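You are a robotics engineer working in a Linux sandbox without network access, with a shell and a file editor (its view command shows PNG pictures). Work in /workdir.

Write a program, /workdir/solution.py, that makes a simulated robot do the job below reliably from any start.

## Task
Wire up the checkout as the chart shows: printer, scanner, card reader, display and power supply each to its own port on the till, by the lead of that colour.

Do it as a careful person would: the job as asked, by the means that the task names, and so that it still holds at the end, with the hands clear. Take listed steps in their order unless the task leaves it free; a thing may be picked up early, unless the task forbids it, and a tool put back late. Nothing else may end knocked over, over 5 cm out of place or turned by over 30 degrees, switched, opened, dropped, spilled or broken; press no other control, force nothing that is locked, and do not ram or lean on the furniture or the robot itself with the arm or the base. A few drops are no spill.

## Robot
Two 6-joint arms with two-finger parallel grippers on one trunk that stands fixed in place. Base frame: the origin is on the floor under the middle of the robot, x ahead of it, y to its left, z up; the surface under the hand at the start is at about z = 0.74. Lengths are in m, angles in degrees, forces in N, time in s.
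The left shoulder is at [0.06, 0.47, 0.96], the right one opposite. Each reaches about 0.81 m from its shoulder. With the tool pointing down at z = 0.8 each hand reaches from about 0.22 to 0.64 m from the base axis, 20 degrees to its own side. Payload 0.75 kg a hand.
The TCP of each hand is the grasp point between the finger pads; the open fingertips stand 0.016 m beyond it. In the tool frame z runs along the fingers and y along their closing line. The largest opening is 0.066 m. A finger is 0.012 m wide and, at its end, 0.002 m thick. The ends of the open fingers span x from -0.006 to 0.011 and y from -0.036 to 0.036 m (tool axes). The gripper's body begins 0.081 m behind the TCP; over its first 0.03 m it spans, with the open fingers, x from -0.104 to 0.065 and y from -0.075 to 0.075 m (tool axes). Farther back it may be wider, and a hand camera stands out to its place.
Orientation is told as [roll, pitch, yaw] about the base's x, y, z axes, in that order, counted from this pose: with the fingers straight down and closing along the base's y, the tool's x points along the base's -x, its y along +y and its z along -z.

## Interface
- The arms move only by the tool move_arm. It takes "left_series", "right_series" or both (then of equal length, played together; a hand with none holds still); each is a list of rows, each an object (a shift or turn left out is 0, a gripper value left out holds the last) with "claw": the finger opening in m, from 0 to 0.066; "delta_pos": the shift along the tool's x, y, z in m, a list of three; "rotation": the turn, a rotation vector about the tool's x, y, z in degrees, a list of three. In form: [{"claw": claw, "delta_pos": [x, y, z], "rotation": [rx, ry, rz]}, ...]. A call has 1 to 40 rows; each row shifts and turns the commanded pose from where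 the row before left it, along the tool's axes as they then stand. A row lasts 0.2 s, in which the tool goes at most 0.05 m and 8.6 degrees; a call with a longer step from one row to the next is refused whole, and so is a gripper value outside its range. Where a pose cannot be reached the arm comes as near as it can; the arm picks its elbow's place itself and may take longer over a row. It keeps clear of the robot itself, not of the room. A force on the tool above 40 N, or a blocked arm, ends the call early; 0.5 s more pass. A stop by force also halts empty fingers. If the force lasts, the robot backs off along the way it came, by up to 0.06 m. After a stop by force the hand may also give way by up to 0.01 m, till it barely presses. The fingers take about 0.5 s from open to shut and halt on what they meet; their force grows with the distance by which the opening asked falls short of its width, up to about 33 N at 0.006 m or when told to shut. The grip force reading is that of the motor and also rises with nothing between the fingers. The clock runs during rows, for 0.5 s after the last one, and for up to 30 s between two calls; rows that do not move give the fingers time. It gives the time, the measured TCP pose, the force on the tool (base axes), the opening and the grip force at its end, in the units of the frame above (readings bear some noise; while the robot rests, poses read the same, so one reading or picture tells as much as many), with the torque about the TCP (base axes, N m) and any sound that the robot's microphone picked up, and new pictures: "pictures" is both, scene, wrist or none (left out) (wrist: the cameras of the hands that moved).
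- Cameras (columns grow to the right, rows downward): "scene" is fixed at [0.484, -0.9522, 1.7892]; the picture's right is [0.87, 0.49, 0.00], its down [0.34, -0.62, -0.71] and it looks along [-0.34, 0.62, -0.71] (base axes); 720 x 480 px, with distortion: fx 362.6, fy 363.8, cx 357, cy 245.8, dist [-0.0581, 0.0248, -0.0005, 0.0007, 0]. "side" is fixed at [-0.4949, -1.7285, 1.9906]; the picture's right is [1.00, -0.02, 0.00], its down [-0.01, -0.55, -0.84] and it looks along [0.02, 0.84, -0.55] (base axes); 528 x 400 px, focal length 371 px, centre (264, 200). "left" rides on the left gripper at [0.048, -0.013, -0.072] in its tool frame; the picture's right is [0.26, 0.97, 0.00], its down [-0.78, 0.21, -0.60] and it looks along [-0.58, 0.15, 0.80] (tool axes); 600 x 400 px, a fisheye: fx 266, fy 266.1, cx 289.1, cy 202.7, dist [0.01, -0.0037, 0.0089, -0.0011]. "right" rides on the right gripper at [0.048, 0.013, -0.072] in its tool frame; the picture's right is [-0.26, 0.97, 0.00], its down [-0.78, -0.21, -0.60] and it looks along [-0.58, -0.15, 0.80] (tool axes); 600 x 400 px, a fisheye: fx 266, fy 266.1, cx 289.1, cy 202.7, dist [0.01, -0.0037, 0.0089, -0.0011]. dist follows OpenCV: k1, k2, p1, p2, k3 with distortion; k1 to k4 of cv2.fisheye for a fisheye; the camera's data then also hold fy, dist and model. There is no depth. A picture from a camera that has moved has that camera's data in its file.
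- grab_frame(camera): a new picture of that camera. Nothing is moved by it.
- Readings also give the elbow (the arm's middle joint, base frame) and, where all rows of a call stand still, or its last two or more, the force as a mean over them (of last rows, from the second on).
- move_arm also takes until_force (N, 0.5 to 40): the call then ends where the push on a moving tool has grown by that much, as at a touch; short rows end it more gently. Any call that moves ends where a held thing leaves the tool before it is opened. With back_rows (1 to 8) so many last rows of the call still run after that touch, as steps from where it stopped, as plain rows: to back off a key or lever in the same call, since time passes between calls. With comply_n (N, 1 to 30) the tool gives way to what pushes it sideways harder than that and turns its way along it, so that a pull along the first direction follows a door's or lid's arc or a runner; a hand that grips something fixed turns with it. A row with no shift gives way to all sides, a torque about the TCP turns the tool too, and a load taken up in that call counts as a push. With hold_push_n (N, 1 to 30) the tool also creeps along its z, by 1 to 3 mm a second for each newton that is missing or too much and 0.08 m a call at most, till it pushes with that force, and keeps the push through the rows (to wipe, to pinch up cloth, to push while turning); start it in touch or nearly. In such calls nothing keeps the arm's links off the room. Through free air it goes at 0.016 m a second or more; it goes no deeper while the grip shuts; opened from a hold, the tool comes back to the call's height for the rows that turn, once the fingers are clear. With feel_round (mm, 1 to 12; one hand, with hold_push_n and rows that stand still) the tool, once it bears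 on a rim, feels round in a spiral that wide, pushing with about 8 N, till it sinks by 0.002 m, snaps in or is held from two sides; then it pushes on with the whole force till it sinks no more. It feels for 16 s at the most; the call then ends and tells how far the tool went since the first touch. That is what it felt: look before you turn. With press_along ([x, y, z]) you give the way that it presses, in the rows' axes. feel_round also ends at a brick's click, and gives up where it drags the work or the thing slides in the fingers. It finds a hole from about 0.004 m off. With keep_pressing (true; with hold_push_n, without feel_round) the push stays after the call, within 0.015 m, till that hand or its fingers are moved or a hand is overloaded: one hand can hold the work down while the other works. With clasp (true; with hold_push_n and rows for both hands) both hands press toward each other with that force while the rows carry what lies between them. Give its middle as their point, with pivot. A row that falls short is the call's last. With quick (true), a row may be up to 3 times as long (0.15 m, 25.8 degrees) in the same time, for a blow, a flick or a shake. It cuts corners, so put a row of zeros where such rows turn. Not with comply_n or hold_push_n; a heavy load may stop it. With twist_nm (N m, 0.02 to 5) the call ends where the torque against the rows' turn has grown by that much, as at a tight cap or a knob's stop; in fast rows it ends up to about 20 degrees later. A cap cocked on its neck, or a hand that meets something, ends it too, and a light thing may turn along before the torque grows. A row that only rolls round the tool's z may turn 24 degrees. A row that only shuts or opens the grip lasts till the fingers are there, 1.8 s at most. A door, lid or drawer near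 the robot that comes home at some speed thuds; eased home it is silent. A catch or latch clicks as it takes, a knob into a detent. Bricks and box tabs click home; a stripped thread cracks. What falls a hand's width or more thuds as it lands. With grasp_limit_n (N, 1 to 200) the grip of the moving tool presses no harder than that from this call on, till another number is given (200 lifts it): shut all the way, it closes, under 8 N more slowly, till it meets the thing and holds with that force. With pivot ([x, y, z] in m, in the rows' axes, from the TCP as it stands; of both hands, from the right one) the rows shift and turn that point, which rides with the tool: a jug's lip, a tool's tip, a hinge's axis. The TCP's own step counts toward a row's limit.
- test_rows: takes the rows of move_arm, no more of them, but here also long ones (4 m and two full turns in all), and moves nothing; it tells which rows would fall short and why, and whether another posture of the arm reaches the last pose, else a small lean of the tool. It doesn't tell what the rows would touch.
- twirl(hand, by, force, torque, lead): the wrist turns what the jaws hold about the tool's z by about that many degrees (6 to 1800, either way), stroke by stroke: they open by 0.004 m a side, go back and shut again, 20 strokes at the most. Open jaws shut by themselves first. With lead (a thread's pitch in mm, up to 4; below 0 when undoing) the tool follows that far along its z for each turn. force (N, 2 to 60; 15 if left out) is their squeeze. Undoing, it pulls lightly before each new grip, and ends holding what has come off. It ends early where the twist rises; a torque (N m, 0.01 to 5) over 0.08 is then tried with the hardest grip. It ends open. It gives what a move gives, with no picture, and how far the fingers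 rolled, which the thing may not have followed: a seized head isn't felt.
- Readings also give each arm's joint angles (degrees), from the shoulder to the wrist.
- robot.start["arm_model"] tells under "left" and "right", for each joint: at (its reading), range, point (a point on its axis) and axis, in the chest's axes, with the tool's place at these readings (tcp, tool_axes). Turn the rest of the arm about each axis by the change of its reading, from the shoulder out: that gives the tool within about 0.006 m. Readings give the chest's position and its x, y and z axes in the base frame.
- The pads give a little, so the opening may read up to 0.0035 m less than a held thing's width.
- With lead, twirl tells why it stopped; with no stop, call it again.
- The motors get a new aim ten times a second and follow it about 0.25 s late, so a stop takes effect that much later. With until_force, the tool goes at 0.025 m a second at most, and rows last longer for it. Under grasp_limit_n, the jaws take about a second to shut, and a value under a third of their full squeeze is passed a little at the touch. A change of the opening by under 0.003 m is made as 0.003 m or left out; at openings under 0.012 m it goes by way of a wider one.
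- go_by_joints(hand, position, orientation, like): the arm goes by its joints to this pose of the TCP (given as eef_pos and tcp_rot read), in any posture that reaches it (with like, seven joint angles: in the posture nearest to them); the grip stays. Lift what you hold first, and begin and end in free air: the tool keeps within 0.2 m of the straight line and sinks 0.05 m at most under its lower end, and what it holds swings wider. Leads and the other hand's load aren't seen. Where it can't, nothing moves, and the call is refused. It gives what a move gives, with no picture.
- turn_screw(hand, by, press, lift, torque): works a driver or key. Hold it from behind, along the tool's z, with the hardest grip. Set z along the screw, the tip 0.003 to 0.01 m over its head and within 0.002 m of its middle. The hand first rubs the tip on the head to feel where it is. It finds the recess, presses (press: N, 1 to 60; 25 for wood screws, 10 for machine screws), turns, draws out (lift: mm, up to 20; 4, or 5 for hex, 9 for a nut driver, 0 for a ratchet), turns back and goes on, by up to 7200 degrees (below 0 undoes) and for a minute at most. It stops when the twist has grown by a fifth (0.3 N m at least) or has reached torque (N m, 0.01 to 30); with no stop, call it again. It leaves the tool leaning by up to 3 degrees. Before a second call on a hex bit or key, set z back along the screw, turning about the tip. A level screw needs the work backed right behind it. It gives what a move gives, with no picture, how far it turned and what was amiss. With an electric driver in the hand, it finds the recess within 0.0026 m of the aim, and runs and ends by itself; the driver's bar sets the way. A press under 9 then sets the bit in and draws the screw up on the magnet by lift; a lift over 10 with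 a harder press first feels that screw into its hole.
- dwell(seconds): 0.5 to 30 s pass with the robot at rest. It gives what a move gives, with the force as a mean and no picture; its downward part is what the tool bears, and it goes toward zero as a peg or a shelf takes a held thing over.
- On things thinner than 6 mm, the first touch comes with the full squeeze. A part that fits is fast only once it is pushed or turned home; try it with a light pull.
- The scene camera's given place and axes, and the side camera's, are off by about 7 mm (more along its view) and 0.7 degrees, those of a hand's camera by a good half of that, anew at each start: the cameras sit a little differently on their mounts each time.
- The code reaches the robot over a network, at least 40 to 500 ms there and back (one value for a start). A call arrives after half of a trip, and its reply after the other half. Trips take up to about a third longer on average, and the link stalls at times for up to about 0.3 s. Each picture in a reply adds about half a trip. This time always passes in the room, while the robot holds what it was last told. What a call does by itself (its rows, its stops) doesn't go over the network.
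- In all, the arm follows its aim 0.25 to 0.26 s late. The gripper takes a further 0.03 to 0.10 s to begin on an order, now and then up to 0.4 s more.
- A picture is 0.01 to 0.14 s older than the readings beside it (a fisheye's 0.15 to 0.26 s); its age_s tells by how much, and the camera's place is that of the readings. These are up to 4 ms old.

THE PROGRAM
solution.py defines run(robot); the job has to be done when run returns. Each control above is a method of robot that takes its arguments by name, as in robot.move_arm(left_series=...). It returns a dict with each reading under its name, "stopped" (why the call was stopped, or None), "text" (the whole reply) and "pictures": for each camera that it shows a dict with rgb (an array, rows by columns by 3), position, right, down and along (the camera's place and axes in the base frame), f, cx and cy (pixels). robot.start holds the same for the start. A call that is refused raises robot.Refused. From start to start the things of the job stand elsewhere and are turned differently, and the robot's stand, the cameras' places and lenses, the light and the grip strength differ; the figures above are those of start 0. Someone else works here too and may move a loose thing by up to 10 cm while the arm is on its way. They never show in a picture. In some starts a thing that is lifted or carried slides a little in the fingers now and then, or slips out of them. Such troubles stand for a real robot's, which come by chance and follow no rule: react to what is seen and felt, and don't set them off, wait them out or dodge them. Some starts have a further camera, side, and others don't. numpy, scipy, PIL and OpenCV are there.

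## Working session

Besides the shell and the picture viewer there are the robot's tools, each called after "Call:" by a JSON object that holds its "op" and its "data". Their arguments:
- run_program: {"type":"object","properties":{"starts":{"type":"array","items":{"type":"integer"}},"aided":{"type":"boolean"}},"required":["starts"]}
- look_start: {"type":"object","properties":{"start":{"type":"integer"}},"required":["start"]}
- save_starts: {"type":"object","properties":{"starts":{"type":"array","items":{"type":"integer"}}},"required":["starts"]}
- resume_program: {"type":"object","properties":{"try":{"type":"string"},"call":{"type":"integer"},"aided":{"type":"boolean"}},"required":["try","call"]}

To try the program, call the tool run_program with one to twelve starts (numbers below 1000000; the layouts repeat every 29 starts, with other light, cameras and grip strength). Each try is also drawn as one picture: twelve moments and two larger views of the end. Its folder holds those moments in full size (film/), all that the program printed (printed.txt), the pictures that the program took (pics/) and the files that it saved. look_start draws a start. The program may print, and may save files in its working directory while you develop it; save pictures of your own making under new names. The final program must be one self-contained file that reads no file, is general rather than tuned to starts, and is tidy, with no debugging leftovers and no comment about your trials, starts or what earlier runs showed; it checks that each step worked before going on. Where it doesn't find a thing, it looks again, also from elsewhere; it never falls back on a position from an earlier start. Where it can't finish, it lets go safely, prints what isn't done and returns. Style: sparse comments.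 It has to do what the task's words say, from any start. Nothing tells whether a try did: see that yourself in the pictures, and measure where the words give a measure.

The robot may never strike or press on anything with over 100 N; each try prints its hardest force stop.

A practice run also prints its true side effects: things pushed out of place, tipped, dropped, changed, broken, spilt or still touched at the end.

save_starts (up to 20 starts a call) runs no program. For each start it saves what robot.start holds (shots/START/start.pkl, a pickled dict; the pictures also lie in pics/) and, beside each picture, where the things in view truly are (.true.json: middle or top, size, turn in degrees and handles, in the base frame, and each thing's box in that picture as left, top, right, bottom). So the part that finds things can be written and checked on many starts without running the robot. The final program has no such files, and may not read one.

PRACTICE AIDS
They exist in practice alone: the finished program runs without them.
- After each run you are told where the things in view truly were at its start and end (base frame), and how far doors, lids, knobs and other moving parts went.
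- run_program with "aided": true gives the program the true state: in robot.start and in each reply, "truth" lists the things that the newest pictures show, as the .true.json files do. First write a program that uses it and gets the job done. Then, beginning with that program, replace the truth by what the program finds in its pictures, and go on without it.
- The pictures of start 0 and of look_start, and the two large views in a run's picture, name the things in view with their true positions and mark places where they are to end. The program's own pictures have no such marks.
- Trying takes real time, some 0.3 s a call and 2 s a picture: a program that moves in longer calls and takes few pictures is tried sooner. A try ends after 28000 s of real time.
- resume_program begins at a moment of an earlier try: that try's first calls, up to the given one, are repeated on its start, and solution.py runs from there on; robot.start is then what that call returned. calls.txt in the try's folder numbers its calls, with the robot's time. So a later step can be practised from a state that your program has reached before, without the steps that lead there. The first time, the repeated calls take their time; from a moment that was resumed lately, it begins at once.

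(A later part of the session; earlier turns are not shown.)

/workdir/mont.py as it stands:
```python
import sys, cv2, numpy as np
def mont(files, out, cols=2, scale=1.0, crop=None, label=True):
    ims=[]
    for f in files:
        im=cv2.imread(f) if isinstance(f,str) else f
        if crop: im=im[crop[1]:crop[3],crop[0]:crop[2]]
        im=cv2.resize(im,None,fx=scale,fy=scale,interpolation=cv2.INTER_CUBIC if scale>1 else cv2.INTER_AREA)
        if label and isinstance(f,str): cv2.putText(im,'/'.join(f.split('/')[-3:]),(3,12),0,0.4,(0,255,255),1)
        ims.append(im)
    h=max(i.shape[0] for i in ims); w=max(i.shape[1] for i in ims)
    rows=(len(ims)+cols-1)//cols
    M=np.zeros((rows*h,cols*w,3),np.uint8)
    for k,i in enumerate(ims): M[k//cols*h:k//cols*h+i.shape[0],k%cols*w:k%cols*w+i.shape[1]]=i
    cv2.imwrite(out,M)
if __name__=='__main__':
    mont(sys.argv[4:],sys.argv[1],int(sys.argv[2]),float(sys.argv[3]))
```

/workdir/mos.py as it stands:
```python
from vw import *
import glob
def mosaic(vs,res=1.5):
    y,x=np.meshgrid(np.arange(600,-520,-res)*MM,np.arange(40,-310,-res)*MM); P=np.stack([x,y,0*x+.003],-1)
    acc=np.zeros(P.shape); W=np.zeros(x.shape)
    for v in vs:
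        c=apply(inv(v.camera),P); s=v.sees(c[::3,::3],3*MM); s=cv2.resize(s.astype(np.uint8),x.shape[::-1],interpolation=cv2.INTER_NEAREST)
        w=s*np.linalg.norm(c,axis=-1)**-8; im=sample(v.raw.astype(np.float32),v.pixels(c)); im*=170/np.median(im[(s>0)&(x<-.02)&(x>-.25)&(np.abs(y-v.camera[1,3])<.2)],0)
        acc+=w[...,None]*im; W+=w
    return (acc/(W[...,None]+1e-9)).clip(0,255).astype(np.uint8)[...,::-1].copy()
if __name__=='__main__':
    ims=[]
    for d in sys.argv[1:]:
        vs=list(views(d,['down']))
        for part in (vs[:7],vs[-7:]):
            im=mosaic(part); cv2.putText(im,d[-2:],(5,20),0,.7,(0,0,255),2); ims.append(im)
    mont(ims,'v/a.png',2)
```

Call:
{"op": "run_program", "data": {"starts": [93,94,95,96,97,98,99,100,101,102,103,111], "aided": true}}

```text
start 93: the program ran to its end; ended at 1046 s after 702 calls; force stops 0; side effects: none; picture: runs/018_start93/film.png
truly, at the start (base frame, m): grey lead middle [0.377, -0.278, 0.742]; grey plug middle [0.366, -0.414, 0.745], turned -176.0 degrees; grey plug middle [0.406, -0.412, 0.745], turned -176.0 degrees; red lead middle [0.402, 0.161, 0.742]; red plug middle [0.375, 0.277, 0.745], turned 25.0 degrees; red plug middle [0.411, 0.294, 0.745], turned 25.0 degrees; blue lead middle [0.281, -0.126, 0.743]; blue plug middle [0.309, 0.01, 0.746], turned -20.0 degrees; blue plug middle [0.346, -0.004, 0.746], turned -20.0 degrees; yellow lead middle [0.33, 0.276, 0.742]; yellow plug middle [0.288, 0.146, 0.745], turned 171.0 degrees; yellow plug middle [0.327, 0.139, 0.745], turned 171.0 degrees; black lead middle [0.445, -0.08, 0.742]; black plug middle [0.43, 0.055, 0.746], turned -2.0 degrees; black plug middle [0.47, 0.054, 0.746], turned -2.0 degrees
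truly, at the end (base frame, m): grey lead middle [0.386, 0.207, 0.768]; grey plug middle [0.48, 0.335, 0.78], turned -90.0 degrees; grey plug middle [0.479, 0.08, 0.78], turned -90.0 degrees; red lead middle [0.369, 0.121, 0.759]; red plug middle [0.478, 0.035, 0.78], turned -90.0 degrees; red plug middle [0.479, 0.184, 0.78], turned -88.0 degrees; blue lead middle [0.354, -0.102, 0.757]; blue plug middle [0.481, -0.011, 0.78], turned -89.0 degrees; blue plug middle [0.481, -0.195, 0.78], turned -91.0 degrees; yellow lead middle [0.419, -0.213, 0.764]; yellow plug middle [0.479, -0.056, 0.78], turned -89.0 degrees; yellow plug middle [0.479, -0.3, 0.78], turned -90.0 degrees; black lead middle [0.449, -0.252, 0.757]; black plug middle [0.48, -0.395, 0.78], turned -90.0 degrees; black plug middle [0.479, -0.1, 0.78], turned -89.0 degrees
seated 10

start 94: the program ran to its end; ended at 988 s after 633 calls; force stops 0; side effects: none; picture: runs/018_start94/film.png
truly, at the start (base frame, m): grey lead middle [0.373, -0.228, 0.742]; grey plug middle [0.378, -0.364, 0.745], turned -169.0 degrees; grey plug middle [0.418, -0.356, 0.745], turned -169.0 degrees; red lead middle [0.414, 0.284, 0.742]; red plug middle [0.395, 0.419, 0.745], turned -1.0 degrees; red plug middle [0.435, 0.418, 0.745], turned -1.0 degrees; blue lead middle [0.233, -0.176, 0.742]; blue plug middle [0.265, -0.042, 0.746], turned -22.0 degrees; blue plug middle [0.302, -0.056, 0.746], turned -22.0 degrees; yellow lead middle [0.338, 0.205, 0.742]; yellow plug middle [0.3, 0.074, 0.745], turned 172.0 degrees; yellow plug middle [0.339, 0.068, 0.745], turned 172.0 degrees; black lead middle [0.441, -0.01, 0.743]; black plug middle [0.408, 0.122, 0.746], turned 5.0 degrees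; black plug middle [0.448, 0.126, 0.746], turned 5.0 degrees; wiring chart middle [0.756, -0.074, 0.873], turned -92.0 degrees
truly, at the end (base frame, m): grey lead middle [0.386, 0.263, 0.761]; grey plug middle [0.479, 0.385, 0.78], turned -89.0 degrees; grey plug middle [0.479, 0.131, 0.78], turned -92.0 degrees; red lead middle [0.436, 0.124, 0.758]; red plug middle [0.479, 0.235, 0.78], turned -90.0 degrees; red plug middle [0.479, 0.085, 0.78], turned -91.0 degrees; blue lead middle [0.354, -0.052, 0.756]; blue plug middle [0.481, 0.04, 0.78], turned -90.0 degrees; blue plug middle [0.481, -0.145, 0.78], turned -91.0 degrees; yellow lead middle [0.385, -0.128, 0.764]; yellow plug middle [0.479, -0.005, 0.78], turned -89.0 degrees; yellow plug middle [0.479, -0.25, 0.78], turned -90.0 degrees; black lead middle [0.448, -0.218, 0.757]; black plug middle [0.479, -0.345, 0.78], turned -90.0 degrees; black plug middle [0.48, -0.05, 0.78], turned -90.0 degrees
seated 10

start 95: the program ran to its end; ended at 1470 s after 921 calls; force stops 0; side effects: blue lead a on the floor; picture: runs/018_start95/film.png
truly, at the start (base frame, m): grey lead middle [0.426, -0.106, 0.742]; grey plug middle [0.41, -0.242, 0.745], turned -178.0 degrees; grey plug middle [0.45, -0.24, 0.745], turned -178.0 degrees; red lead middle [0.254, 0.281, 0.742]; red plug middle [0.285, 0.414, 0.745], turned -22.0 degrees; red plug middle [0.322, 0.4, 0.745], turned -22.0 degrees; blue lead middle [0.284, -0.149, 0.743]; blue plug middle [0.269, -0.011, 0.746], turned -3.0 degrees; blue plug middle [0.311, -0.013, 0.747], turned -2.0 degrees; yellow lead middle [0.344, 0.279, 0.742]; yellow plug middle [0.293, 0.152, 0.745], turned 167.0 degrees; yellow plug middle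 [0.332, 0.143, 0.745], turned 167.0 degrees; black lead middle [0.344, 0.031, 0.743]; black plug middle [0.408, 0.152, 0.746], turned -37.0 degrees; black plug middle [0.441, 0.128, 0.746], turned -37.0 degrees
truly, at the end (base frame, m): grey lead middle [0.408, 0.227, 0.773]; grey plug middle [0.479, 0.385, 0.78], turned -89.0 degrees; grey plug middle [0.479, 0.13, 0.78], turned -89.0 degrees; red lead middle [0.374, 0.141, 0.762]; red plug middle [0.479, 0.086, 0.78], turned -93.0 degrees; red plug middle [0.479, 0.234, 0.78], turned -89.0 degrees; blue lead middle [0.155, -0.106, 0.062]; blue plug middle [0.249, -0.209, 0.008], turned -179.0 degrees; blue plug middle [-0.008, -0.208, 0.053], turned 129.0 degrees; yellow lead middle [0.386, -0.134, 0.771]; yellow plug middle [0.479, -0.006, 0.78], turned -88.0 degrees; yellow plug middle [0.479, -0.25, 0.78], turned -90.0 degrees; black lead middle [0.39, -0.198, 0.769]; black plug middle [0.48, -0.345, 0.78], turned -90.0 degrees; black plug middle [0.48, -0.05, 0.78], turned -90.0 degrees
seated 8

start 96: the program ran to its end; ended at 1201 s after 675 calls; force stops 0; side effects: none; picture: runs/018_start96/film.png
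truly, at the start (base frame, m): grey lead middle [0.443, -0.196, 0.742]; grey plug middle [0.396, -0.324, 0.745], turned 168.0 degrees; grey plug middle [0.435, -0.332, 0.745], turned 168.0 degrees; red lead middle [0.304, 0.325, 0.742]; red plug middle [0.319, 0.461, 0.745], turned -15.0 degrees; red plug middle [0.357, 0.45, 0.745], turned -15.0 degrees; blue lead middle [0.289, -0.129, 0.743]; blue plug middle [0.256, 0.005, 0.746], turned 6.0 degrees; blue plug middle [0.296, 0.009, 0.746], turned 6.0 degrees; yellow lead middle [0.373, 0.239, 0.742]; yellow plug middle [0.298, 0.125, 0.745], turned 155.0 degrees; yellow plug middle [0.334, 0.108, 0.745], turned 155.0 degrees; black lead middle [0.453, 0.037, 0.742]; black plug middle [0.422, 0.168, 0.746], turned 10.0 degrees; black plug middle [0.461, 0.175, 0.746], turned 10.0 degrees; wiring chart middle [0.765, 0.139, 0.873], turned -87.0 degrees
truly, at the end (base frame, m): grey lead middle [0.409, 0.289, 0.772]; grey plug middle [0.479, 0.18, 0.78], turned -90.0 degrees; grey plug middle [0.479, 0.435, 0.78], turned -90.0 degrees; red lead middle [0.375, 0.198, 0.758]; red plug middle [0.479, 0.135, 0.78], turned -90.0 degrees; red plug middle [0.479, 0.285, 0.78], turned -88.0 degrees; blue lead middle [0.354, -0.003, 0.757]; blue plug middle [0.481, 0.09, 0.78], turned -90.0 degrees; blue plug middle [0.481, -0.095, 0.78], turned -91.0 degrees; yellow lead middle [0.382, -0.077, 0.763]; yellow plug middle [0.479, 0.045, 0.78], turned -89.0 degrees; black lead middle [0.444, -0.155, 0.76]; black plug middle [0.48, -0.001, 0.78], turned -88.0 degrees; black plug middle [0.479, -0.295, 0.78], turned -90.0 degrees
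seated 10

start 97: the program ran to its end; ended at 841 s after 626 calls; force stops 0; side effects: none; picture: runs/018_start97/film.png
truly, at the start (base frame, m): grey lead middle [0.352, -0.106, 0.742]; grey plug middle [0.376, -0.24, 0.745], turned -161.0 degrees; grey plug middle [0.414, -0.227, 0.745], turned -161.0 degrees; red lead middle [0.4, 0.276, 0.742]; red plug middle [0.381, 0.411, 0.745], turned 0.0 degrees; red plug middle [0.421, 0.411, 0.745], turned 0.0 degrees; blue lead middle [0.372, -0.253, 0.743]; blue plug middle [0.309, -0.13, 0.746], turned 19.0 degrees; blue plug middle [0.347, -0.117, 0.746], turned 19.0 degrees; yellow lead middle [0.333, 0.29, 0.742]; yellow plug middle [0.333, 0.154, 0.745], turned -172.0 degrees; yellow plug middle [0.373, 0.16, 0.745], turned -172.0 degrees; black lead middle [0.392, -0.081, 0.742]; black plug middle [0.341, 0.048, 0.746], turned 1.0 degrees; black plug middle [0.381, 0.049, 0.746], turned 1.0 degrees
truly, at the end (base frame, m): grey lead middle [0.396, 0.227, 0.775]; grey plug middle [0.479, 0.385, 0.78], turned -90.0 degrees; grey plug middle [0.479, 0.13, 0.781], turned -90.0 degrees; red lead middle [0.374, 0.14, 0.762]; red plug middle [0.479, 0.085, 0.78], turned -90.0 degrees; red plug middle [0.479, 0.234, 0.78], turned -87.0 degrees; blue lead middle [0.353, -0.054, 0.756]; blue plug middle [0.481, 0.04, 0.78], turned -89.0 degrees; blue plug middle [0.481, -0.144, 0.78], turned -92.0 degrees; yellow lead middle [0.384, -0.132, 0.765]; yellow plug middle [0.478, -0.007, 0.78], turned -85.0 degrees; yellow plug middle [0.479, -0.251, 0.781], turned -89.0 degrees; black lead middle [0.451, -0.216, 0.758]; black plug middle [0.48, -0.345, 0.779], turned -90.0 degrees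; black plug middle [0.479, -0.05, 0.78], turned -89.0 degrees
seated 10

start 98: the program ran to its end; ended at 1026 s after 747 calls; force stops 1, the hardest at 40 N; side effects: none; picture: runs/018_start98/film.png
truly, at the start (base frame, m): grey lead middle [0.431, -0.161, 0.743]; grey plug middle [0.4, -0.294, 0.745], turned 175.0 degrees; grey plug middle [0.439, -0.296, 0.745], turned 174.0 degrees; red lead middle [0.373, 0.186, 0.743]; red plug middle [0.389, 0.339, 0.745], turned -13.0 degrees; red plug middle [0.443, 0.281, 0.745], turned -4.0 degrees; blue lead middle [0.33, -0.219, 0.743]; blue plug middle [0.276, -0.091, 0.746], turned 14.0 degrees; blue plug middle [0.315, -0.081, 0.746], turned 14.0 degrees; yellow lead middle [0.352, 0.16, 0.744]; yellow plug middle [0.287, 0.036, 0.746], turned 168.0 degrees; yellow plug middle [0.34, 0.025, 0.746], turned 158.0 degrees; black lead middle [0.424, -0.034, 0.743]; black plug middle [0.411, 0.11, 0.746], turned 0.0 degrees; black plug middle [0.432, 0.09, 0.746], turned 13.0 degrees
truly, at the end (base frame, m): grey lead middle [0.396, 0.184, 0.78]; grey plug middle [0.479, 0.335, 0.78], turned -89.0 degrees; grey plug middle [0.479, 0.08, 0.78], turned -90.0 degrees; red lead middle [0.41, 0.038, 0.761]; red plug middle [0.479, 0.035, 0.78], turned -90.0 degrees; red plug middle [0.479, 0.185, 0.78], turned -89.0 degrees; blue lead middle [0.355, -0.112, 0.756]; blue plug middle [0.481, -0.011, 0.78], turned -88.0 degrees; blue plug middle [0.481, -0.195, 0.78], turned -91.0 degrees; yellow lead middle [0.396, -0.139, 0.766]; yellow plug middle [0.479, -0.056, 0.78], turned -88.0 degrees; yellow plug middle [0.479, -0.3, 0.78], turned -91.0 degrees; black lead middle [0.402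, -0.247, 0.765]; black plug middle [0.479, -0.395, 0.779], turned -91.0 degrees; black plug middle [0.479, -0.101, 0.78], turned -88.0 degrees
seated 10

start 99: the program ran to its end; ended at 1502 s after 809 calls; force stops 2, the hardest at 40 N; side effects: yellow lead b is still touched; picture: runs/018_start99/film.png
truly, at the start (base frame, m): grey lead middle [0.405, -0.297, 0.745]; grey plug middle [0.364, -0.42, 0.745], turned 177.0 degrees; grey plug middle [0.42, -0.442, 0.746], turned 177.0 degrees; red lead middle [0.394, 0.249, 0.742]; red plug middle [0.332, 0.37, 0.745], turned 19.0 degrees; red plug middle [0.369, 0.383, 0.745], turned 19.0 degrees; blue lead middle [0.365, -0.28, 0.744]; blue plug middle [0.277, -0.172, 0.746], turned 28.0 degrees; blue plug middle [0.312, -0.152, 0.746], turned 30.0 degrees; yellow lead middle [0.22, 0.209, 0.742]; yellow plug middle [0.215, 0.072, 0.745], turned -174.0 degrees; yellow plug middle [0.255, 0.077, 0.745], turned -174.0 degrees; black lead middle [0.347, -0.103, 0.742]; black plug middle [0.328, 0.035, 0.746], turned -15.0 degrees; black plug middle [0.367, 0.025, 0.746], turned -15.0 degrees; wiring chart middle [0.7, 0.03, 0.873], turned -91.0 degrees
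truly, at the end (base frame, m): grey lead middle [0.254, 0.335, 0.742]; grey plug middle [0.322, 0.452, 0.745], turned -19.0 degrees; grey plug middle [0.282, 0.471, 0.745], turned -20.0 degrees; red lead middle [0.394, 0.249, 0.742]; red plug middle [0.332, 0.37, 0.745], turned 19.0 degrees; red plug middle [0.369, 0.383, 0.745], turned 19.0 degrees; blue lead middle [0.303, -0.101, 0.759]; blue plug middle [0.431, -0.01, 0.78], turned -90.0 degrees; blue plug middle [0.431, -0.195, 0.78], turned -91.0 degrees; black lead middle [0.402, -0.265, 0.757]; black plug middle [0.428, -0.395, 0.779], turned -90.0 degrees; black plug middle [0.429, -0.1, 0.78], turned -91.0 degrees
seated 4

start 100: the program ran to its end; ended at 870 s after 637 calls; force stops 0; side effects: none; picture: runs/018_start100/film.png
truly, at the start (base frame, m): grey lead middle [0.427, -0.081, 0.742]; grey plug middle [0.399, -0.194, 0.745], turned 149.0 degrees; grey plug middle [0.433, -0.215, 0.745], turned 149.0 degrees; red lead middle [0.284, 0.372, 0.742]; red plug middle [0.324, 0.503, 0.745], turned -26.0 degrees; red plug middle [0.36, 0.485, 0.745], turned -26.0 degrees; blue lead middle [0.288, -0.152, 0.743]; blue plug middle [0.307, -0.015, 0.746], turned -16.0 degrees; blue plug middle [0.345, -0.026, 0.746], turned -16.0 degrees; yellow lead middle [0.333, 0.279, 0.742]; yellow plug middle [0.277, 0.154, 0.745], turned 164.0 degrees; yellow plug middle [0.315, 0.143, 0.745], turned 164.0 degrees; black lead middle [0.466, 0.075, 0.742]; black plug middle [0.422, 0.198, 0.746], turned 23.0 degrees; black plug middle [0.458, 0.214, 0.746], turned 23.0 degrees
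truly, at the end (base frame, m): grey lead middle [0.413, 0.282, 0.771]; grey plug middle [0.48, 0.18, 0.78], turned -90.0 degrees; grey plug middle [0.48, 0.434, 0.78], turned -89.0 degrees; red lead middle [0.387, 0.187, 0.759]; red plug middle [0.479, 0.135, 0.78], turned -91.0 degrees; red plug middle [0.48, 0.285, 0.78], turned -90.0 degrees; blue lead middle [0.353, -0.004, 0.758]; blue plug middle [0.481, 0.09, 0.78], turned -89.0 degrees; blue plug middle [0.481, -0.095, 0.78], turned -91.0 degrees; yellow lead middle [0.389, -0.086, 0.776]; yellow plug middle [0.479, 0.044, 0.78], turned -89.0 degrees; yellow plug middle [0.479, -0.2, 0.78], turned -90.0 degrees; black lead middle [0.438, -0.152, 0.76]; black plug middle [0.479, -0.001, 0.78], turned -89.0 degrees; black plug middle [0.479, -0.295, 0.779], turned -90.0 degrees
seated 10

start 101: the program ran to its end; ended at 1368 s after 787 calls; force stops 0; side effects: none; picture: runs/018_start101/film.png
truly, at the start (base frame, m): grey lead middle [0.307, -0.156, 0.746]; grey plug middle [0.281, -0.294, 0.745], turned 170.0 degrees; grey plug middle [0.33, -0.287, 0.746], turned 176.0 degrees; red lead middle [0.439, 0.336, 0.742]; red plug middle [0.426, 0.472, 0.745], turned -3.0 degrees; red plug middle [0.465, 0.47, 0.745], turned -4.0 degrees; blue lead middle [0.31, -0.179, 0.743]; blue plug middle [0.245, -0.065, 0.746], turned 11.0 degrees; blue plug middle [0.29, -0.035, 0.746], turned 10.0 degrees; yellow lead middle [0.338, 0.2, 0.742]; yellow plug middle [0.268, 0.081, 0.745], turned 154.0 degrees; yellow plug middle [0.306, 0.069, 0.745], turned 153.0 degrees; black lead middle [0.371, -0.042, 0.744]; black plug middle [0.402, 0.088, 0.746], turned -21.0 degrees;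 black plug middle [0.441, 0.078, 0.746], turned -20.0 degrees
truly, at the end (base frame, m): grey lead middle [0.363, 0.258, 0.759]; grey plug middle [0.479, 0.13, 0.78], turned -91.0 degrees; grey plug middle [0.48, 0.385, 0.78], turned -90.0 degrees; red lead middle [0.438, 0.131, 0.757]; red plug middle [0.479, 0.235, 0.78], turned -90.0 degrees; red plug middle [0.479, 0.085, 0.78], turned -90.0 degrees; blue lead middle [0.449, -0.068, 0.759]; blue plug middle [0.481, 0.04, 0.78], turned -90.0 degrees; blue plug middle [0.481, -0.145, 0.78], turned -90.0 degrees; yellow lead middle [0.396, -0.143, 0.776]; yellow plug middle [0.479, -0.006, 0.78], turned -90.0 degrees; yellow plug middle [0.479, -0.25, 0.78], turned -90.0 degrees; black lead middle [0.406, -0.205, 0.779]; black plug middle [0.479, -0.345, 0.78], turned -91.0 degrees; black plug middle [0.478, -0.051, 0.78], turned -89.0 degrees
seated 10

start 102: the program ran to its end; ended at 1105 s after 655 calls; force stops 0; side effects: none; picture: runs/018_start102/film.png
truly, at the start (base frame, m): grey lead middle [0.459, -0.137, 0.744]; grey plug middle [0.408, -0.256, 0.745], turned 152.0 degrees; grey plug middle [0.443, -0.275, 0.745], turned 152.0 degrees; red lead middle [0.438, 0.262, 0.742]; red plug middle [0.422, 0.398, 0.745], turned -2.0 degrees; red plug middle [0.462, 0.397, 0.745], turned -2.0 degrees; blue lead middle [0.25, -0.036, 0.743]; blue plug middle [0.248, 0.102, 0.746], turned -7.0 degrees; blue plug middle [0.288, 0.097, 0.746], turned -7.0 degrees; yellow lead middle [0.307, 0.337, 0.742]; yellow plug middle [0.307, 0.2, 0.745], turned -171.0 degrees; yellow plug middle [0.347, 0.206, 0.745], turned -171.0 degrees; black lead middle [0.423, -0.052, 0.743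]; black plug middle [0.413, 0.084, 0.746], turned -4.0 degrees; black plug middle [0.453, 0.081, 0.746], turned -4.0 degrees
truly, at the end (base frame, m): grey lead middle [0.433, 0.232, 0.763]; grey plug middle [0.479, 0.13, 0.78], turned -90.0 degrees; grey plug middle [0.479, 0.384, 0.78], turned -88.0 degrees; red lead middle [0.438, 0.118, 0.761]; red plug middle [0.479, 0.233, 0.78], turned -86.0 degrees; red plug middle [0.479, 0.085, 0.78], turned -90.0 degrees; blue lead middle [0.354, -0.053, 0.757]; blue plug middle [0.481, 0.04, 0.78], turned -90.0 degrees; blue plug middle [0.481, -0.145, 0.78], turned -91.0 degrees; yellow lead middle [0.408, -0.162, 0.767]; yellow plug middle [0.479, -0.006, 0.78], turned -89.0 degrees; yellow plug middle [0.479, -0.25, 0.779], turned -90.0 degrees; black lead middle [0.436, -0.214, 0.762]; black plug middle [0.479, -0.345, 0.78], turned -90.0 degrees; black plug middle [0.479, -0.05, 0.78], turned -89.0 degrees
seated 10

start 103: the program ran to its end; ended at 1309 s after 853 calls; force stops 4, the hardest at 40 N; side effects: none; picture: runs/018_start103/film.png
truly, at the start (base frame, m): grey lead middle [0.415, -0.33, 0.742]; grey plug middle [0.391, -0.465, 0.745], turned 179.0 degrees; grey plug middle [0.431, -0.466, 0.745], turned 179.0 degrees; red lead middle [0.281, 0.152, 0.742]; red plug middle [0.334, 0.277, 0.745], turned -31.0 degrees; red plug middle [0.368, 0.257, 0.745], turned -31.0 degrees; blue lead middle [0.329, -0.274, 0.743]; blue plug middle [0.247, -0.162, 0.746], turned 28.0 degrees; blue plug middle [0.283, -0.143, 0.746], turned 28.0 degrees; yellow lead middle [0.357, 0.13, 0.745]; yellow plug middle [0.261, 0.035, 0.745], turned 152.0 degrees; yellow plug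 middle [0.296, 0.016, 0.745], turned 152.0 degrees; black lead middle [0.39, -0.038, 0.743]; black plug middle [0.343, 0.09, 0.746], turned 12.0 degrees; black plug middle [0.382, 0.098, 0.746], turned 12.0 degrees; wiring chart middle [0.71, -0.065, 0.873], turned -93.0 degrees
truly, at the end (base frame, m): grey lead middle [0.335, 0.206, 0.759]; grey plug middle [0.429, 0.334, 0.78], turned -86.0 degrees; grey plug middle [0.429, 0.08, 0.78], turned -90.0 degrees; red lead middle [0.361, 0.088, 0.766]; red plug middle [0.429, 0.035, 0.781], turned -90.0 degrees; red plug middle [0.429, 0.185, 0.78], turned -90.0 degrees; blue lead middle [0.384, -0.185, 0.782]; blue plug middle [0.431, -0.011, 0.78], turned -88.0 degrees; blue plug middle [0.431, -0.196, 0.78], turned -88.0 degrees; yellow lead middle [0.383, -0.201, 0.774]; yellow plug middle [0.429, -0.3, 0.78], turned -91.0 degrees; yellow plug middle [0.429, -0.056, 0.78], turned -89.0 degrees; black lead middle [0.383, -0.245, 0.766]; black plug middle [0.429, -0.1, 0.78], turned 56.0 degrees; black plug middle [0.429, -0.394, 0.78], turned -92.0 degrees
seated 10

start 111: the program ran to its end; ended at 1465 s after 971 calls; force stops 2, the hardest at 48 N; side effects: none; picture: runs/018_start111/film.png
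truly, at the start (base frame, m): grey lead middle [0.25, -0.098, 0.742]; grey plug middle [0.279, -0.231, 0.745], turned -159.0 degrees; grey plug middle [0.316, -0.217, 0.745], turned -158.0 degrees; red lead middle [0.547, 0.59, 0.744]; red plug middle [0.439, 0.595, 0.745], turned 16.0 degrees; red plug middle [0.478, 0.606, 0.745], turned 16.0 degrees; blue lead middle [0.302, -0.03, 0.743]; blue plug middle [0.277, 0.107, 0.746], turned 2.0 degrees; blue plug middle [0.318, 0.108, 0.746], turned 2.0 degrees; yellow lead middle [0.317, 0.3, 0.742]; yellow plug middle [0.222, 0.202, 0.745], turned 145.0 degrees; yellow plug middle [0.255, 0.179, 0.745], turned 145.0 degrees; black lead middle [0.402, 0.126, 0.743]; black plug middle [0.383, 0.261, 0.746], turned -1.0 degrees; black plug middle [0.423, 0.26, 0.746], turned -1.0 degrees
truly, at the end (base frame, m): grey lead middle [0.344, 0.356, 0.765]; grey plug middle [0.429, 0.23, 0.78], turned -91.0 degrees; grey plug middle [0.429, 0.485, 0.78], turned -90.0 degrees; red lead middle [0.402, 0.225, 0.763]; red plug middle [0.429, 0.185, 0.78], turned -90.0 degrees; red plug middle [0.429, 0.335, 0.78], turned -90.0 degrees; blue lead middle [0.304, 0.047, 0.757]; blue plug middle [0.431, 0.14, 0.78], turned -89.0 degrees; blue plug middle [0.431, -0.045, 0.78], turned -92.0 degrees; yellow lead middle [0.365, -0.064, 0.766]; yellow plug middle [0.429, 0.094, 0.78], turned -88.0 degrees; yellow plug middle [0.429, -0.151, 0.78], turned -90.0 degrees; black lead middle [0.4, -0.102, 0.761]; black plug middle [0.429, 0.049, 0.78], turned -87.0 degrees; black plug middle [0.43, -0.245, 0.78], turned -90.0 degrees
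seated 10
```

```bash
cd /workdir && cat tr.py && cat vw.py && cat mos2.py && python mos2.py 'runs/018*'
```

```text
from core import *
import pickle,sys,re,os
np.set_printoptions(precision=1,suppress=True,linewidth=250)
def load(d): return pickle.load(open(d+'/log.pkl','rb')), pickle.load(open(d+'/trace.pkl','rb'))
def RL(p): r=roll_of(PLUGS['red'],p); return f'r{r:.0f}' if abs(r)>9 else ''
def P(p): return f'({p[0,3]*1000:.0f},{p[1,3]*1000:.0f},{heading(p):.0f}{RL(p)})'
def H(h): return f'{h[0]},{h[1]:.0f}'+(',T' if h[2] else '')+(f',a{h[3]*1000:.0f}' if len(h)>3 and h[3] else '')
def short(s):
    for k,v in (('does not lie','moved'),('get down','high'),('cannot be taken','cannot'),('between the fingers','noshow'),('do not hold','grip'),('in the fingers','inhand'),('not go in','NOTIN'),('halfway','HALF'),('in reach','noreach'),('blocked','blocked'),('is caught','CAUGHT'),('force on the tool','force'),('left the','slipped'),('leaves','slipped')):
        if k in s: return ('r:' if s.startswith('recover') else '')+(v if 'shifted' not in s else 'shifted')
    return s[:90]
if __name__=='__main__':
  show=sys.argv[1]
  for d in sys.argv[2:]:
    d,*rng=d.split(':'); a,b=map(int,rng) if rng else (0,99999)
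    T=pickle.load(open(d+'/trace.pkl','rb')); line=''; i=0; kind=''; lo=9; print('\n=====',d,[t for t in T if t[0]=='cal'][0][1][:3,3]*1000,[t[2] for t in T if t[:2]==('info','order')],end=' ')
    for t in T:
        if t[0]=='view': i=t[3]
        if t[0]=='step': i=t[2]
        if not a<=i<=b: continue
        w=''
        if t[0]=='plan':
            kind='' if t[7] is None else ('haul' if len(t)>9 and len(t[9])==4 else 'tug') if t[6]=='cable' else 'rel'
            w=(f'\n#{t[8]} {kind}{t[1]} {t[3][0]}{H(t[2])} {t[4]:.1f} {P(t[5])}'+(f'->{t[7][:2,3]*1000}{hand_angles(t[7])[1]:.0f}' if kind else '') if 'v' in show else f'| #{t[8]} {kind}{t[1]}{"S" if on_its_side(t[5]) else ""}')
        if t[0]=='replan': w=(f'>{t[2][0]}{H(t[1])} {t[3]:.1f} {P(t[4])}' if 'v' in show else RL(t[4]))+('' if (t[5] is None)==(kind=='') else ' REL' if kind=='' else ' DIR')
        if t[0]=='view' and t[1]=='close' and 'c' in show: w=f'c{t[8]:.2f}'
        if t[0]=='grasp' and 'g' in show: w=f'g{t[1][:3]}{"C" if t[2] else ""}'
        if t[0]=='opening' and ('o' in show or abs(t[1]-t[2]+.001)>.0009 and abs(t[1]-lo)>.0005): w=f'o{(t[1]-t[2])*1000:.1f}'
        if t[0]=='opening': lo=t[1]
        if t[0]=='plan': lo=9
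        if t[0]=='align' and 'h' in show: w=f'A{t[1][:3]}{t[2]}/{t[3]}'
        if t[0]=='view' and t[1]=='hand' and 'h' in show: w=f'H{t[8]:.0f}'
        if t[0]=='view' and t[1]=='stuck': w='x'+(f'#{i}' if 'v' in show else '')
        if t[0]=='trouble': w=short(t[2])
        if t[0]=='seated': w='OK'
        if t[0]=='info' and t[1]!='order': w=short(str(t[1:]))
        if t[0]=='step' and t[1] in show:
            e=t[4]; w=f'{t[1]}{e[0]:.1f},{e[1]:.1f},{e[2]:.1f}'+(f'({t[5][0]:.0f},{t[5][1]:.0f},{t[5][2]:.0f}|{np.linalg.norm(t[3]):.0f})'+('!' if 'snap' in t[7] else '') if t[1]=='p' else '')
        if w: print(w,end=' ')
from core import *
import pickle,sys
from mont import mont
class FA: pass
_c={}
def load(d):
    if d not in _c: _c.clear(); _c[d]=pickle.load(open(d+'/log.pkl','rb')), pickle.load(open(d+'/trace.pkl','rb'))
    return _c[d]
def views(d,tags=None):
    L,T=load(d); cal=[t for t in T if t[0]=='cal'][0]; seated=set(); k=None
    for t in T:
        if t[0]=='plan': k=t[1]
        if t[0]=='seated': seated=seated|{t[1]}
        if t[0]!='view' or (tags and t[1] not in tags): continue
        _,tag,name,i,cam,op,*more=t
        a=FA(); a.mount=cal[2][name=='right'][2]; a.q=a.reading=None; a.opening=op; a.pose=lambda:np.eye(4); a.row=cal[1]; a.name=name
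        v=View(L[i][2]['pictures'][name],a); v.raw=L[i][2]['pictures'][name]['rgb']; v.camera=cam; v.tag=tag; v.more=more; v.i=i; v.k=k; v.seated=seated; v.truth=L[i][2].get('truth',[]); v.d=d
        yield v
def truth(v,c):
    out=[]
    for t in v.truth:
        if t['name']==c+' plug':
            p=inv(v.arm.row)@frame(rot_z((t['yaw']+90)*DEG)@rot_y((90-t['tilt'])*DEG),t['centre'])@shift(t['size'][2]/2-PLUGS[c].nose); out.append(p)
    return out
def full(v,marks=(),scale=1):
    im=(255*(v.raw[...,::-1]/255)**.7).astype(np.uint8).copy()
    for sh,p,col in marks:
        T=inv(v.camera)@p; E=sh.outline(inv(T)[:3,3])
        for u in v.pixels(apply(T,E.at[E.clear])): cv2.circle(im,tuple(u.round().astype(int).tolist()),0,col,-1)
    im=cv2.resize(im[::-1,::-1],None,fx=scale,fy=scale,interpolation=cv2.INTER_AREA); cv2.putText(im,f'{v.d[-2:]} #{v.i} {v.tag} {v.arm.name[0]}',(3,14),0,.5,(0,255,255)); return im
def crop(v,sh,T,size=55,px=330,dots=True,img=None,text=''):
    c=v.pixels(apply(T,[-.008,0,0])); s=px/2/size
    A=np.array([[-s,0,px/2+s*c[0]],[0,-s,px/2+s*c[1]]]); im=cv2.warpAffine((v.raw if img is None else img).astype(np.float32),A,(px,px),flags=cv2.INTER_CUBIC).clip(0,255)
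    im=(255*(im/255)**0.6).astype(np.uint8)[...,::-1].copy()
    if dots:
        E=sh.outline(inv(T)[:3,3])
        for u in v.pixels(apply(T,E.at[E.clear])): cv2.circle(im,tuple((A@np.r_[u,1]).round().astype(int).tolist()),1,(0,255,0),-1)
    cv2.putText(im,f'{v.d[-2:]} #{v.i} {v.tag} {text}',(3,14),0,.5,(0,255,255)); return im
if __name__=='__main__':
    d,a,b,tags,cols=sys.argv[1:6]; sc=float(sys.argv[6]) if len(sys.argv)>6 else 1
    mont([full(v,scale=sc) for v in views(d,tags.split(',') if tags!='-' else None) if int(a)<=v.i<=int(b)],'v/a.png',int(cols))
from mos import *
# end mosaics only
ims=[]
for d in sorted(sum((glob.glob(a) for a in sys.argv[1:]),[])):
    L,T=load(d); idx=[t[3] for t in T if t[:2]==('view','down')][-7:]
    im=mosaic([v for v in views(d,['down']) if v.i in idx])[:215,15:695]; cv2.putText(im,d[-2:],(5,20),0,.7,(0,0,255),2); ims.append(im)
mont(ims,'v/a.png',2)
```

View /workdir/v/a.png

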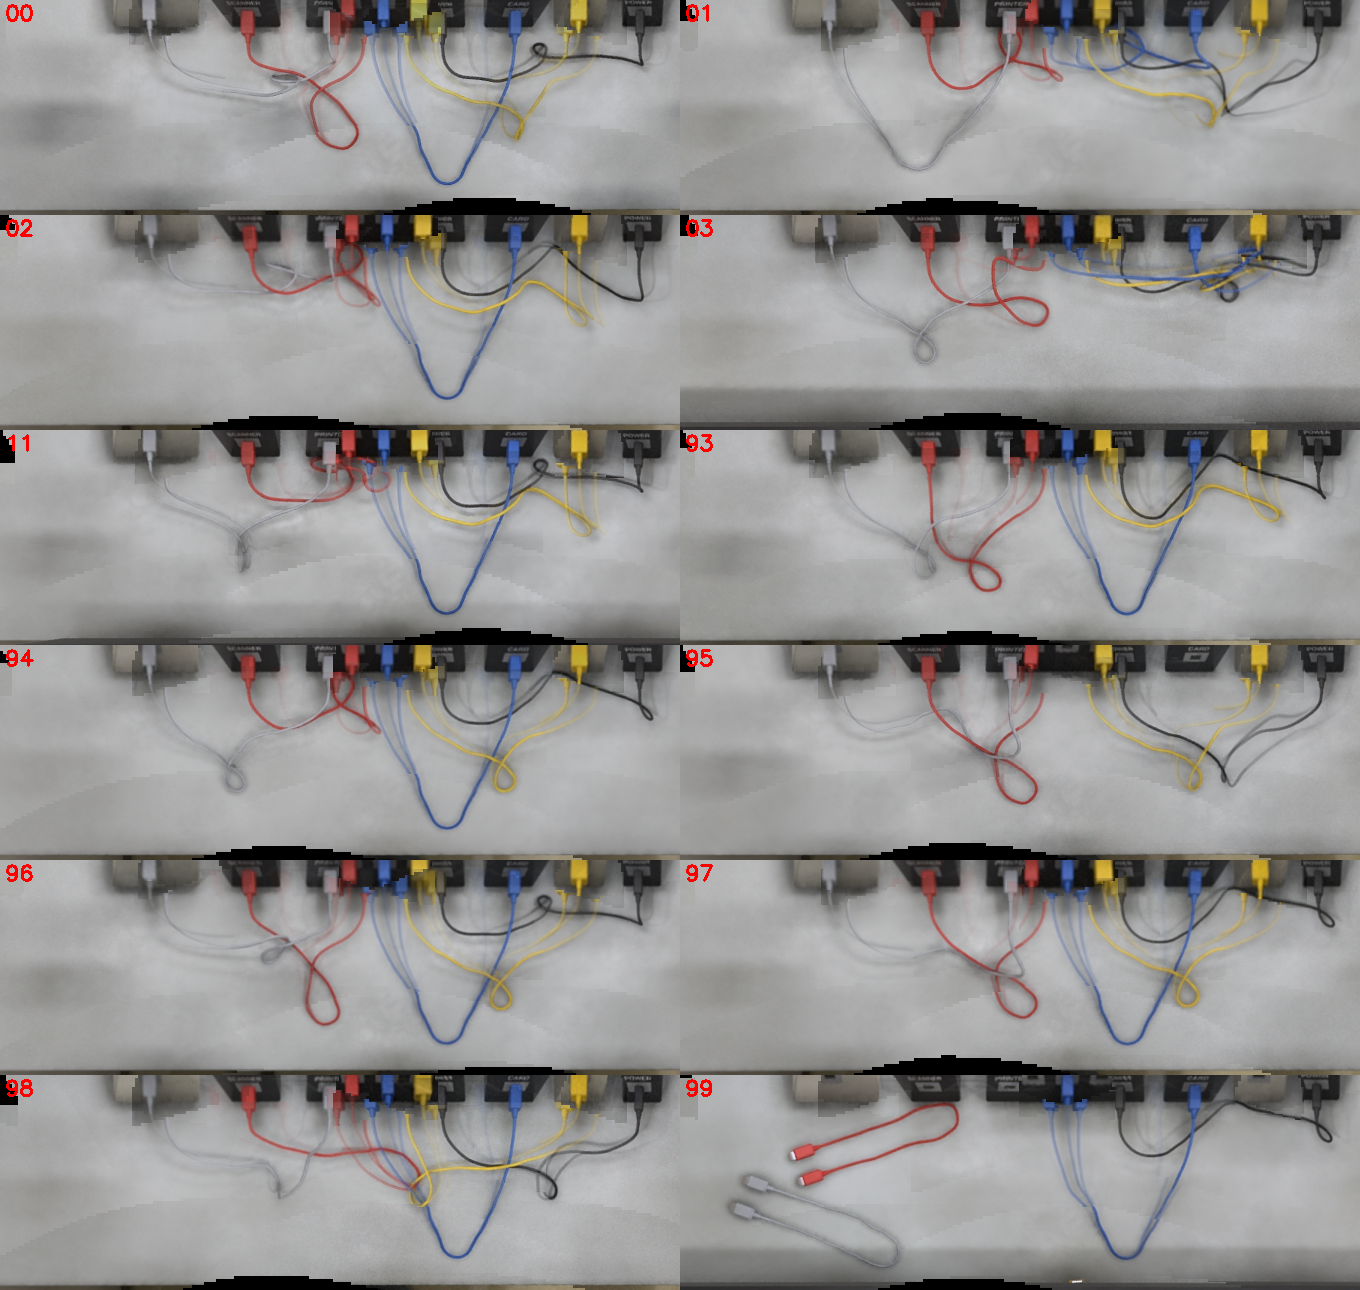

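```bash
cd /workdir && python tr.py - runs/018_start*
```

```text
===== runs/018_start100 [488.7  91.  737.3] [] | #56 haul0 | #102 6 OK | #139 rel9 | #159 9 OK | #207 7 ('back',) OK | #249 4 ('back',) OK | #303 5 ('back',) OK | #351 8 OK | #401 1 OK | #446 3 OK | #496 0 OK | #541 rel2 o-17.1 grip | #555 2 OK 
===== runs/018_start101 [490.2  43.5 737.3] [] | #58 haul0 o-2.4 | #122 rel6 | #144 6 OK | #184 rel9 | #204 9 OK | #255 rel7 ('back',) | #280 7 OK | #345 rel4 | #366 rel4S r-33 | #387 4 r-32 OK | #432 5 ('back',) OK | #482 8 ('back',) OK | #532 1 OK | #585 rel3 | #603 3 OK | #673 0 OK | #716 2 OK 
===== runs/018_start102 [493.9  43.1 736.9] [] | #58 haul0 o-2.1 | #100 6 OK | #144 9 OK | #194 7 ('back',) OK | #251 4 ('back',) OK | #297 5 OK | #349 rel8 | #369 8 OK | #426 1 OK | #478 3 OK | #527 0 OK | #575 2 OK 
===== runs/018_start103 [442.   -3.1 738.1] [] | #60 tug0 | #86 haul0 | #143 6 OK | #184 9 OK | #233 7 ('back',) OK | #274 4 ('back',) OK | #328 5 ('back',) OK | #372 8 ('back',) OK | #429 1 OK | #471 3 OK | #521 rel0 | #548 0 OK | #588 2 force x force x force x force x NOTIN | #778 2 OK 
===== runs/018_start111 [444.4 137.  739.3] [] | #58 haul0 | #102 6 OK | #139 rel9 | #163 9 OK | #212 7 ('back',) OK | #261 4 ('back',) OK | #306 5 ('back',) OK | #362 rel8 | #385 8 o-19.2 grip | #404 8 ('back',) OK | #459 rel1 | #481 1 OK | #528 3 OK | #572 haul0 o-4.4 grip | #590 haul0 | #649 0 r-81 REL force | #680 rel0S r88 force | #711 tug0 o-2.5 | #748 haul0 o-2.2 | #793 rel2 slipped | #809 2  REL | #834 2 OK | #884 tug0 o-3.7 grip | #900 0 OK 
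===== runs/018_start93 [493.3  -5.1 737.4] [] | #58 tug0 o-2.0 | #84 haul0 o-2.0 | #123 6 OK | #170 9 OK | #231 7 OK | #275 4 ('back',) OK | #319 rel5 | #342 5 ('back',) OK | #389 rel8 ('back',) | #409 8 OK | #472 1 OK | #518 3 OK | #576 0 OK | #620 2 OK 
===== runs/018_start94 [490.2  42.8 736.9] [] | #58 haul0 o-2.2 | #97 rel6 | #114 6 OK | #156 9 OK | #203 7 ('back',) OK | #246 4 ('back',) OK | #312 5 ('back',) OK | #358 8 ('back',) OK | #415 1 OK | #469 3 OK | #515 0 OK | #556 2 OK 
===== runs/018_start95 [495.7  36.7 736.9] [] | #58 haul0 o-4.4 grip | #78 haul0 | #120 6 OK | #160 rel9 | #178 9 OK noreach noreach noreach noreach noreach noreach noreach noreach noreach noreach noreach noreach | #473 5 OK | #521 8 OK | #572 1 OK | #617 3 OK | #668 0 OK | #719 2 OK noreach noreach noreach noreach noreach noreach 
===== runs/018_start96 [495.   87.9 736.5] [] | #56 tug0 | #86 haul0 o-2.1 | #125 6 OK | #168 rel9 | #187 9 OK | #237 7 ('back',) OK | #280 4 ('back',) OK | #334 5 OK | #386 rel8 | #408 8 ('back',) OK | #456 1 OK | #508 3 OK | #558 rel0  DIR OK | #602 2 OK 
===== runs/018_start97 [495.6  35.2 737.2] [] | #58 haul0 | #99 6 OK | #140 9 OK | #187 7 ('back',) OK | #230 4 OK | #282 5 ('back',) OK | #326 8 OK | #386 1 OK | #437 3 OK | #484 0 OK | #536 2 OK 
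===== runs/018_start98 [502.4  -9.7 737.2] [] | #58 haul0 o-2.2 | #97 6 OK | #142 9 OK | #190 7 ('back',) OK | #247 4 ('back',) OK | #305 5 x force x OK | #421 8 OK | #473 1 OK | #530 3 ('back',) OK | #587 rel0 | #609 0 OK | #659 2 OK 
===== runs/018_start99 [444.2  -8.6 738.4] [] | #60 tug0 | #88 haul0 force | #131 6 OK | #174 9 OK | #222 7  REL ('back',) | #246 7 ('back',) OK | #299 rel4 o-15.0 grip | #316 rel4  DIR o-15.0 grip | #333 tug4 | #361 rel4S r-87 o-2.9 ('back',) | #381 4 ('back',) OK | #432 5 x slipped x o-21.4 grip | #540 rel5 moved | #564 rel5 moved | #590 haul5 o-3.3 force | #644 5 moved noreach noreach noreach noreach noreach noreach 
```

```bash
cd /workdir && python tr.py vgc runs/018_start95:0:260 && python vw.py runs/018_start95 30 260 down,hover,haul 5 0.5
```

```text
===== runs/018_start95 [495.7  36.7 736.9] [] 
#58 haul0 l12,0 1.5 (-73,-42,-178)->[-75. 260.]0 g[ 2.6  1.6 -4.6]C o-4.4 grip 
#78 haul0 l-24,0 1.4 (-89,-81,-88)->[-75. 260.]85 g[-0.6  1.1 -2.2] 
#120 6 r-40,0,a-5 0.3 (-46,100,53) c0.58 >r-40,0,a-5 0.3 (-47,99,53) g[ 0.7 -0.2  0.4] OK 
#160 rel9 l-25,1 -0.1 (-91,94,55)->[-122.3   -1.3]30 c0.71 >l-25,1 -0.1 (-92,95,55) g[0.5 0.5 0.3] 
#178 9 r-10,0 0.7 (-107,17,39) c0.79 >r-10,0 0.8 (-109,15,41) g[-1.2 -0.8  0.8] OK noreach 
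```

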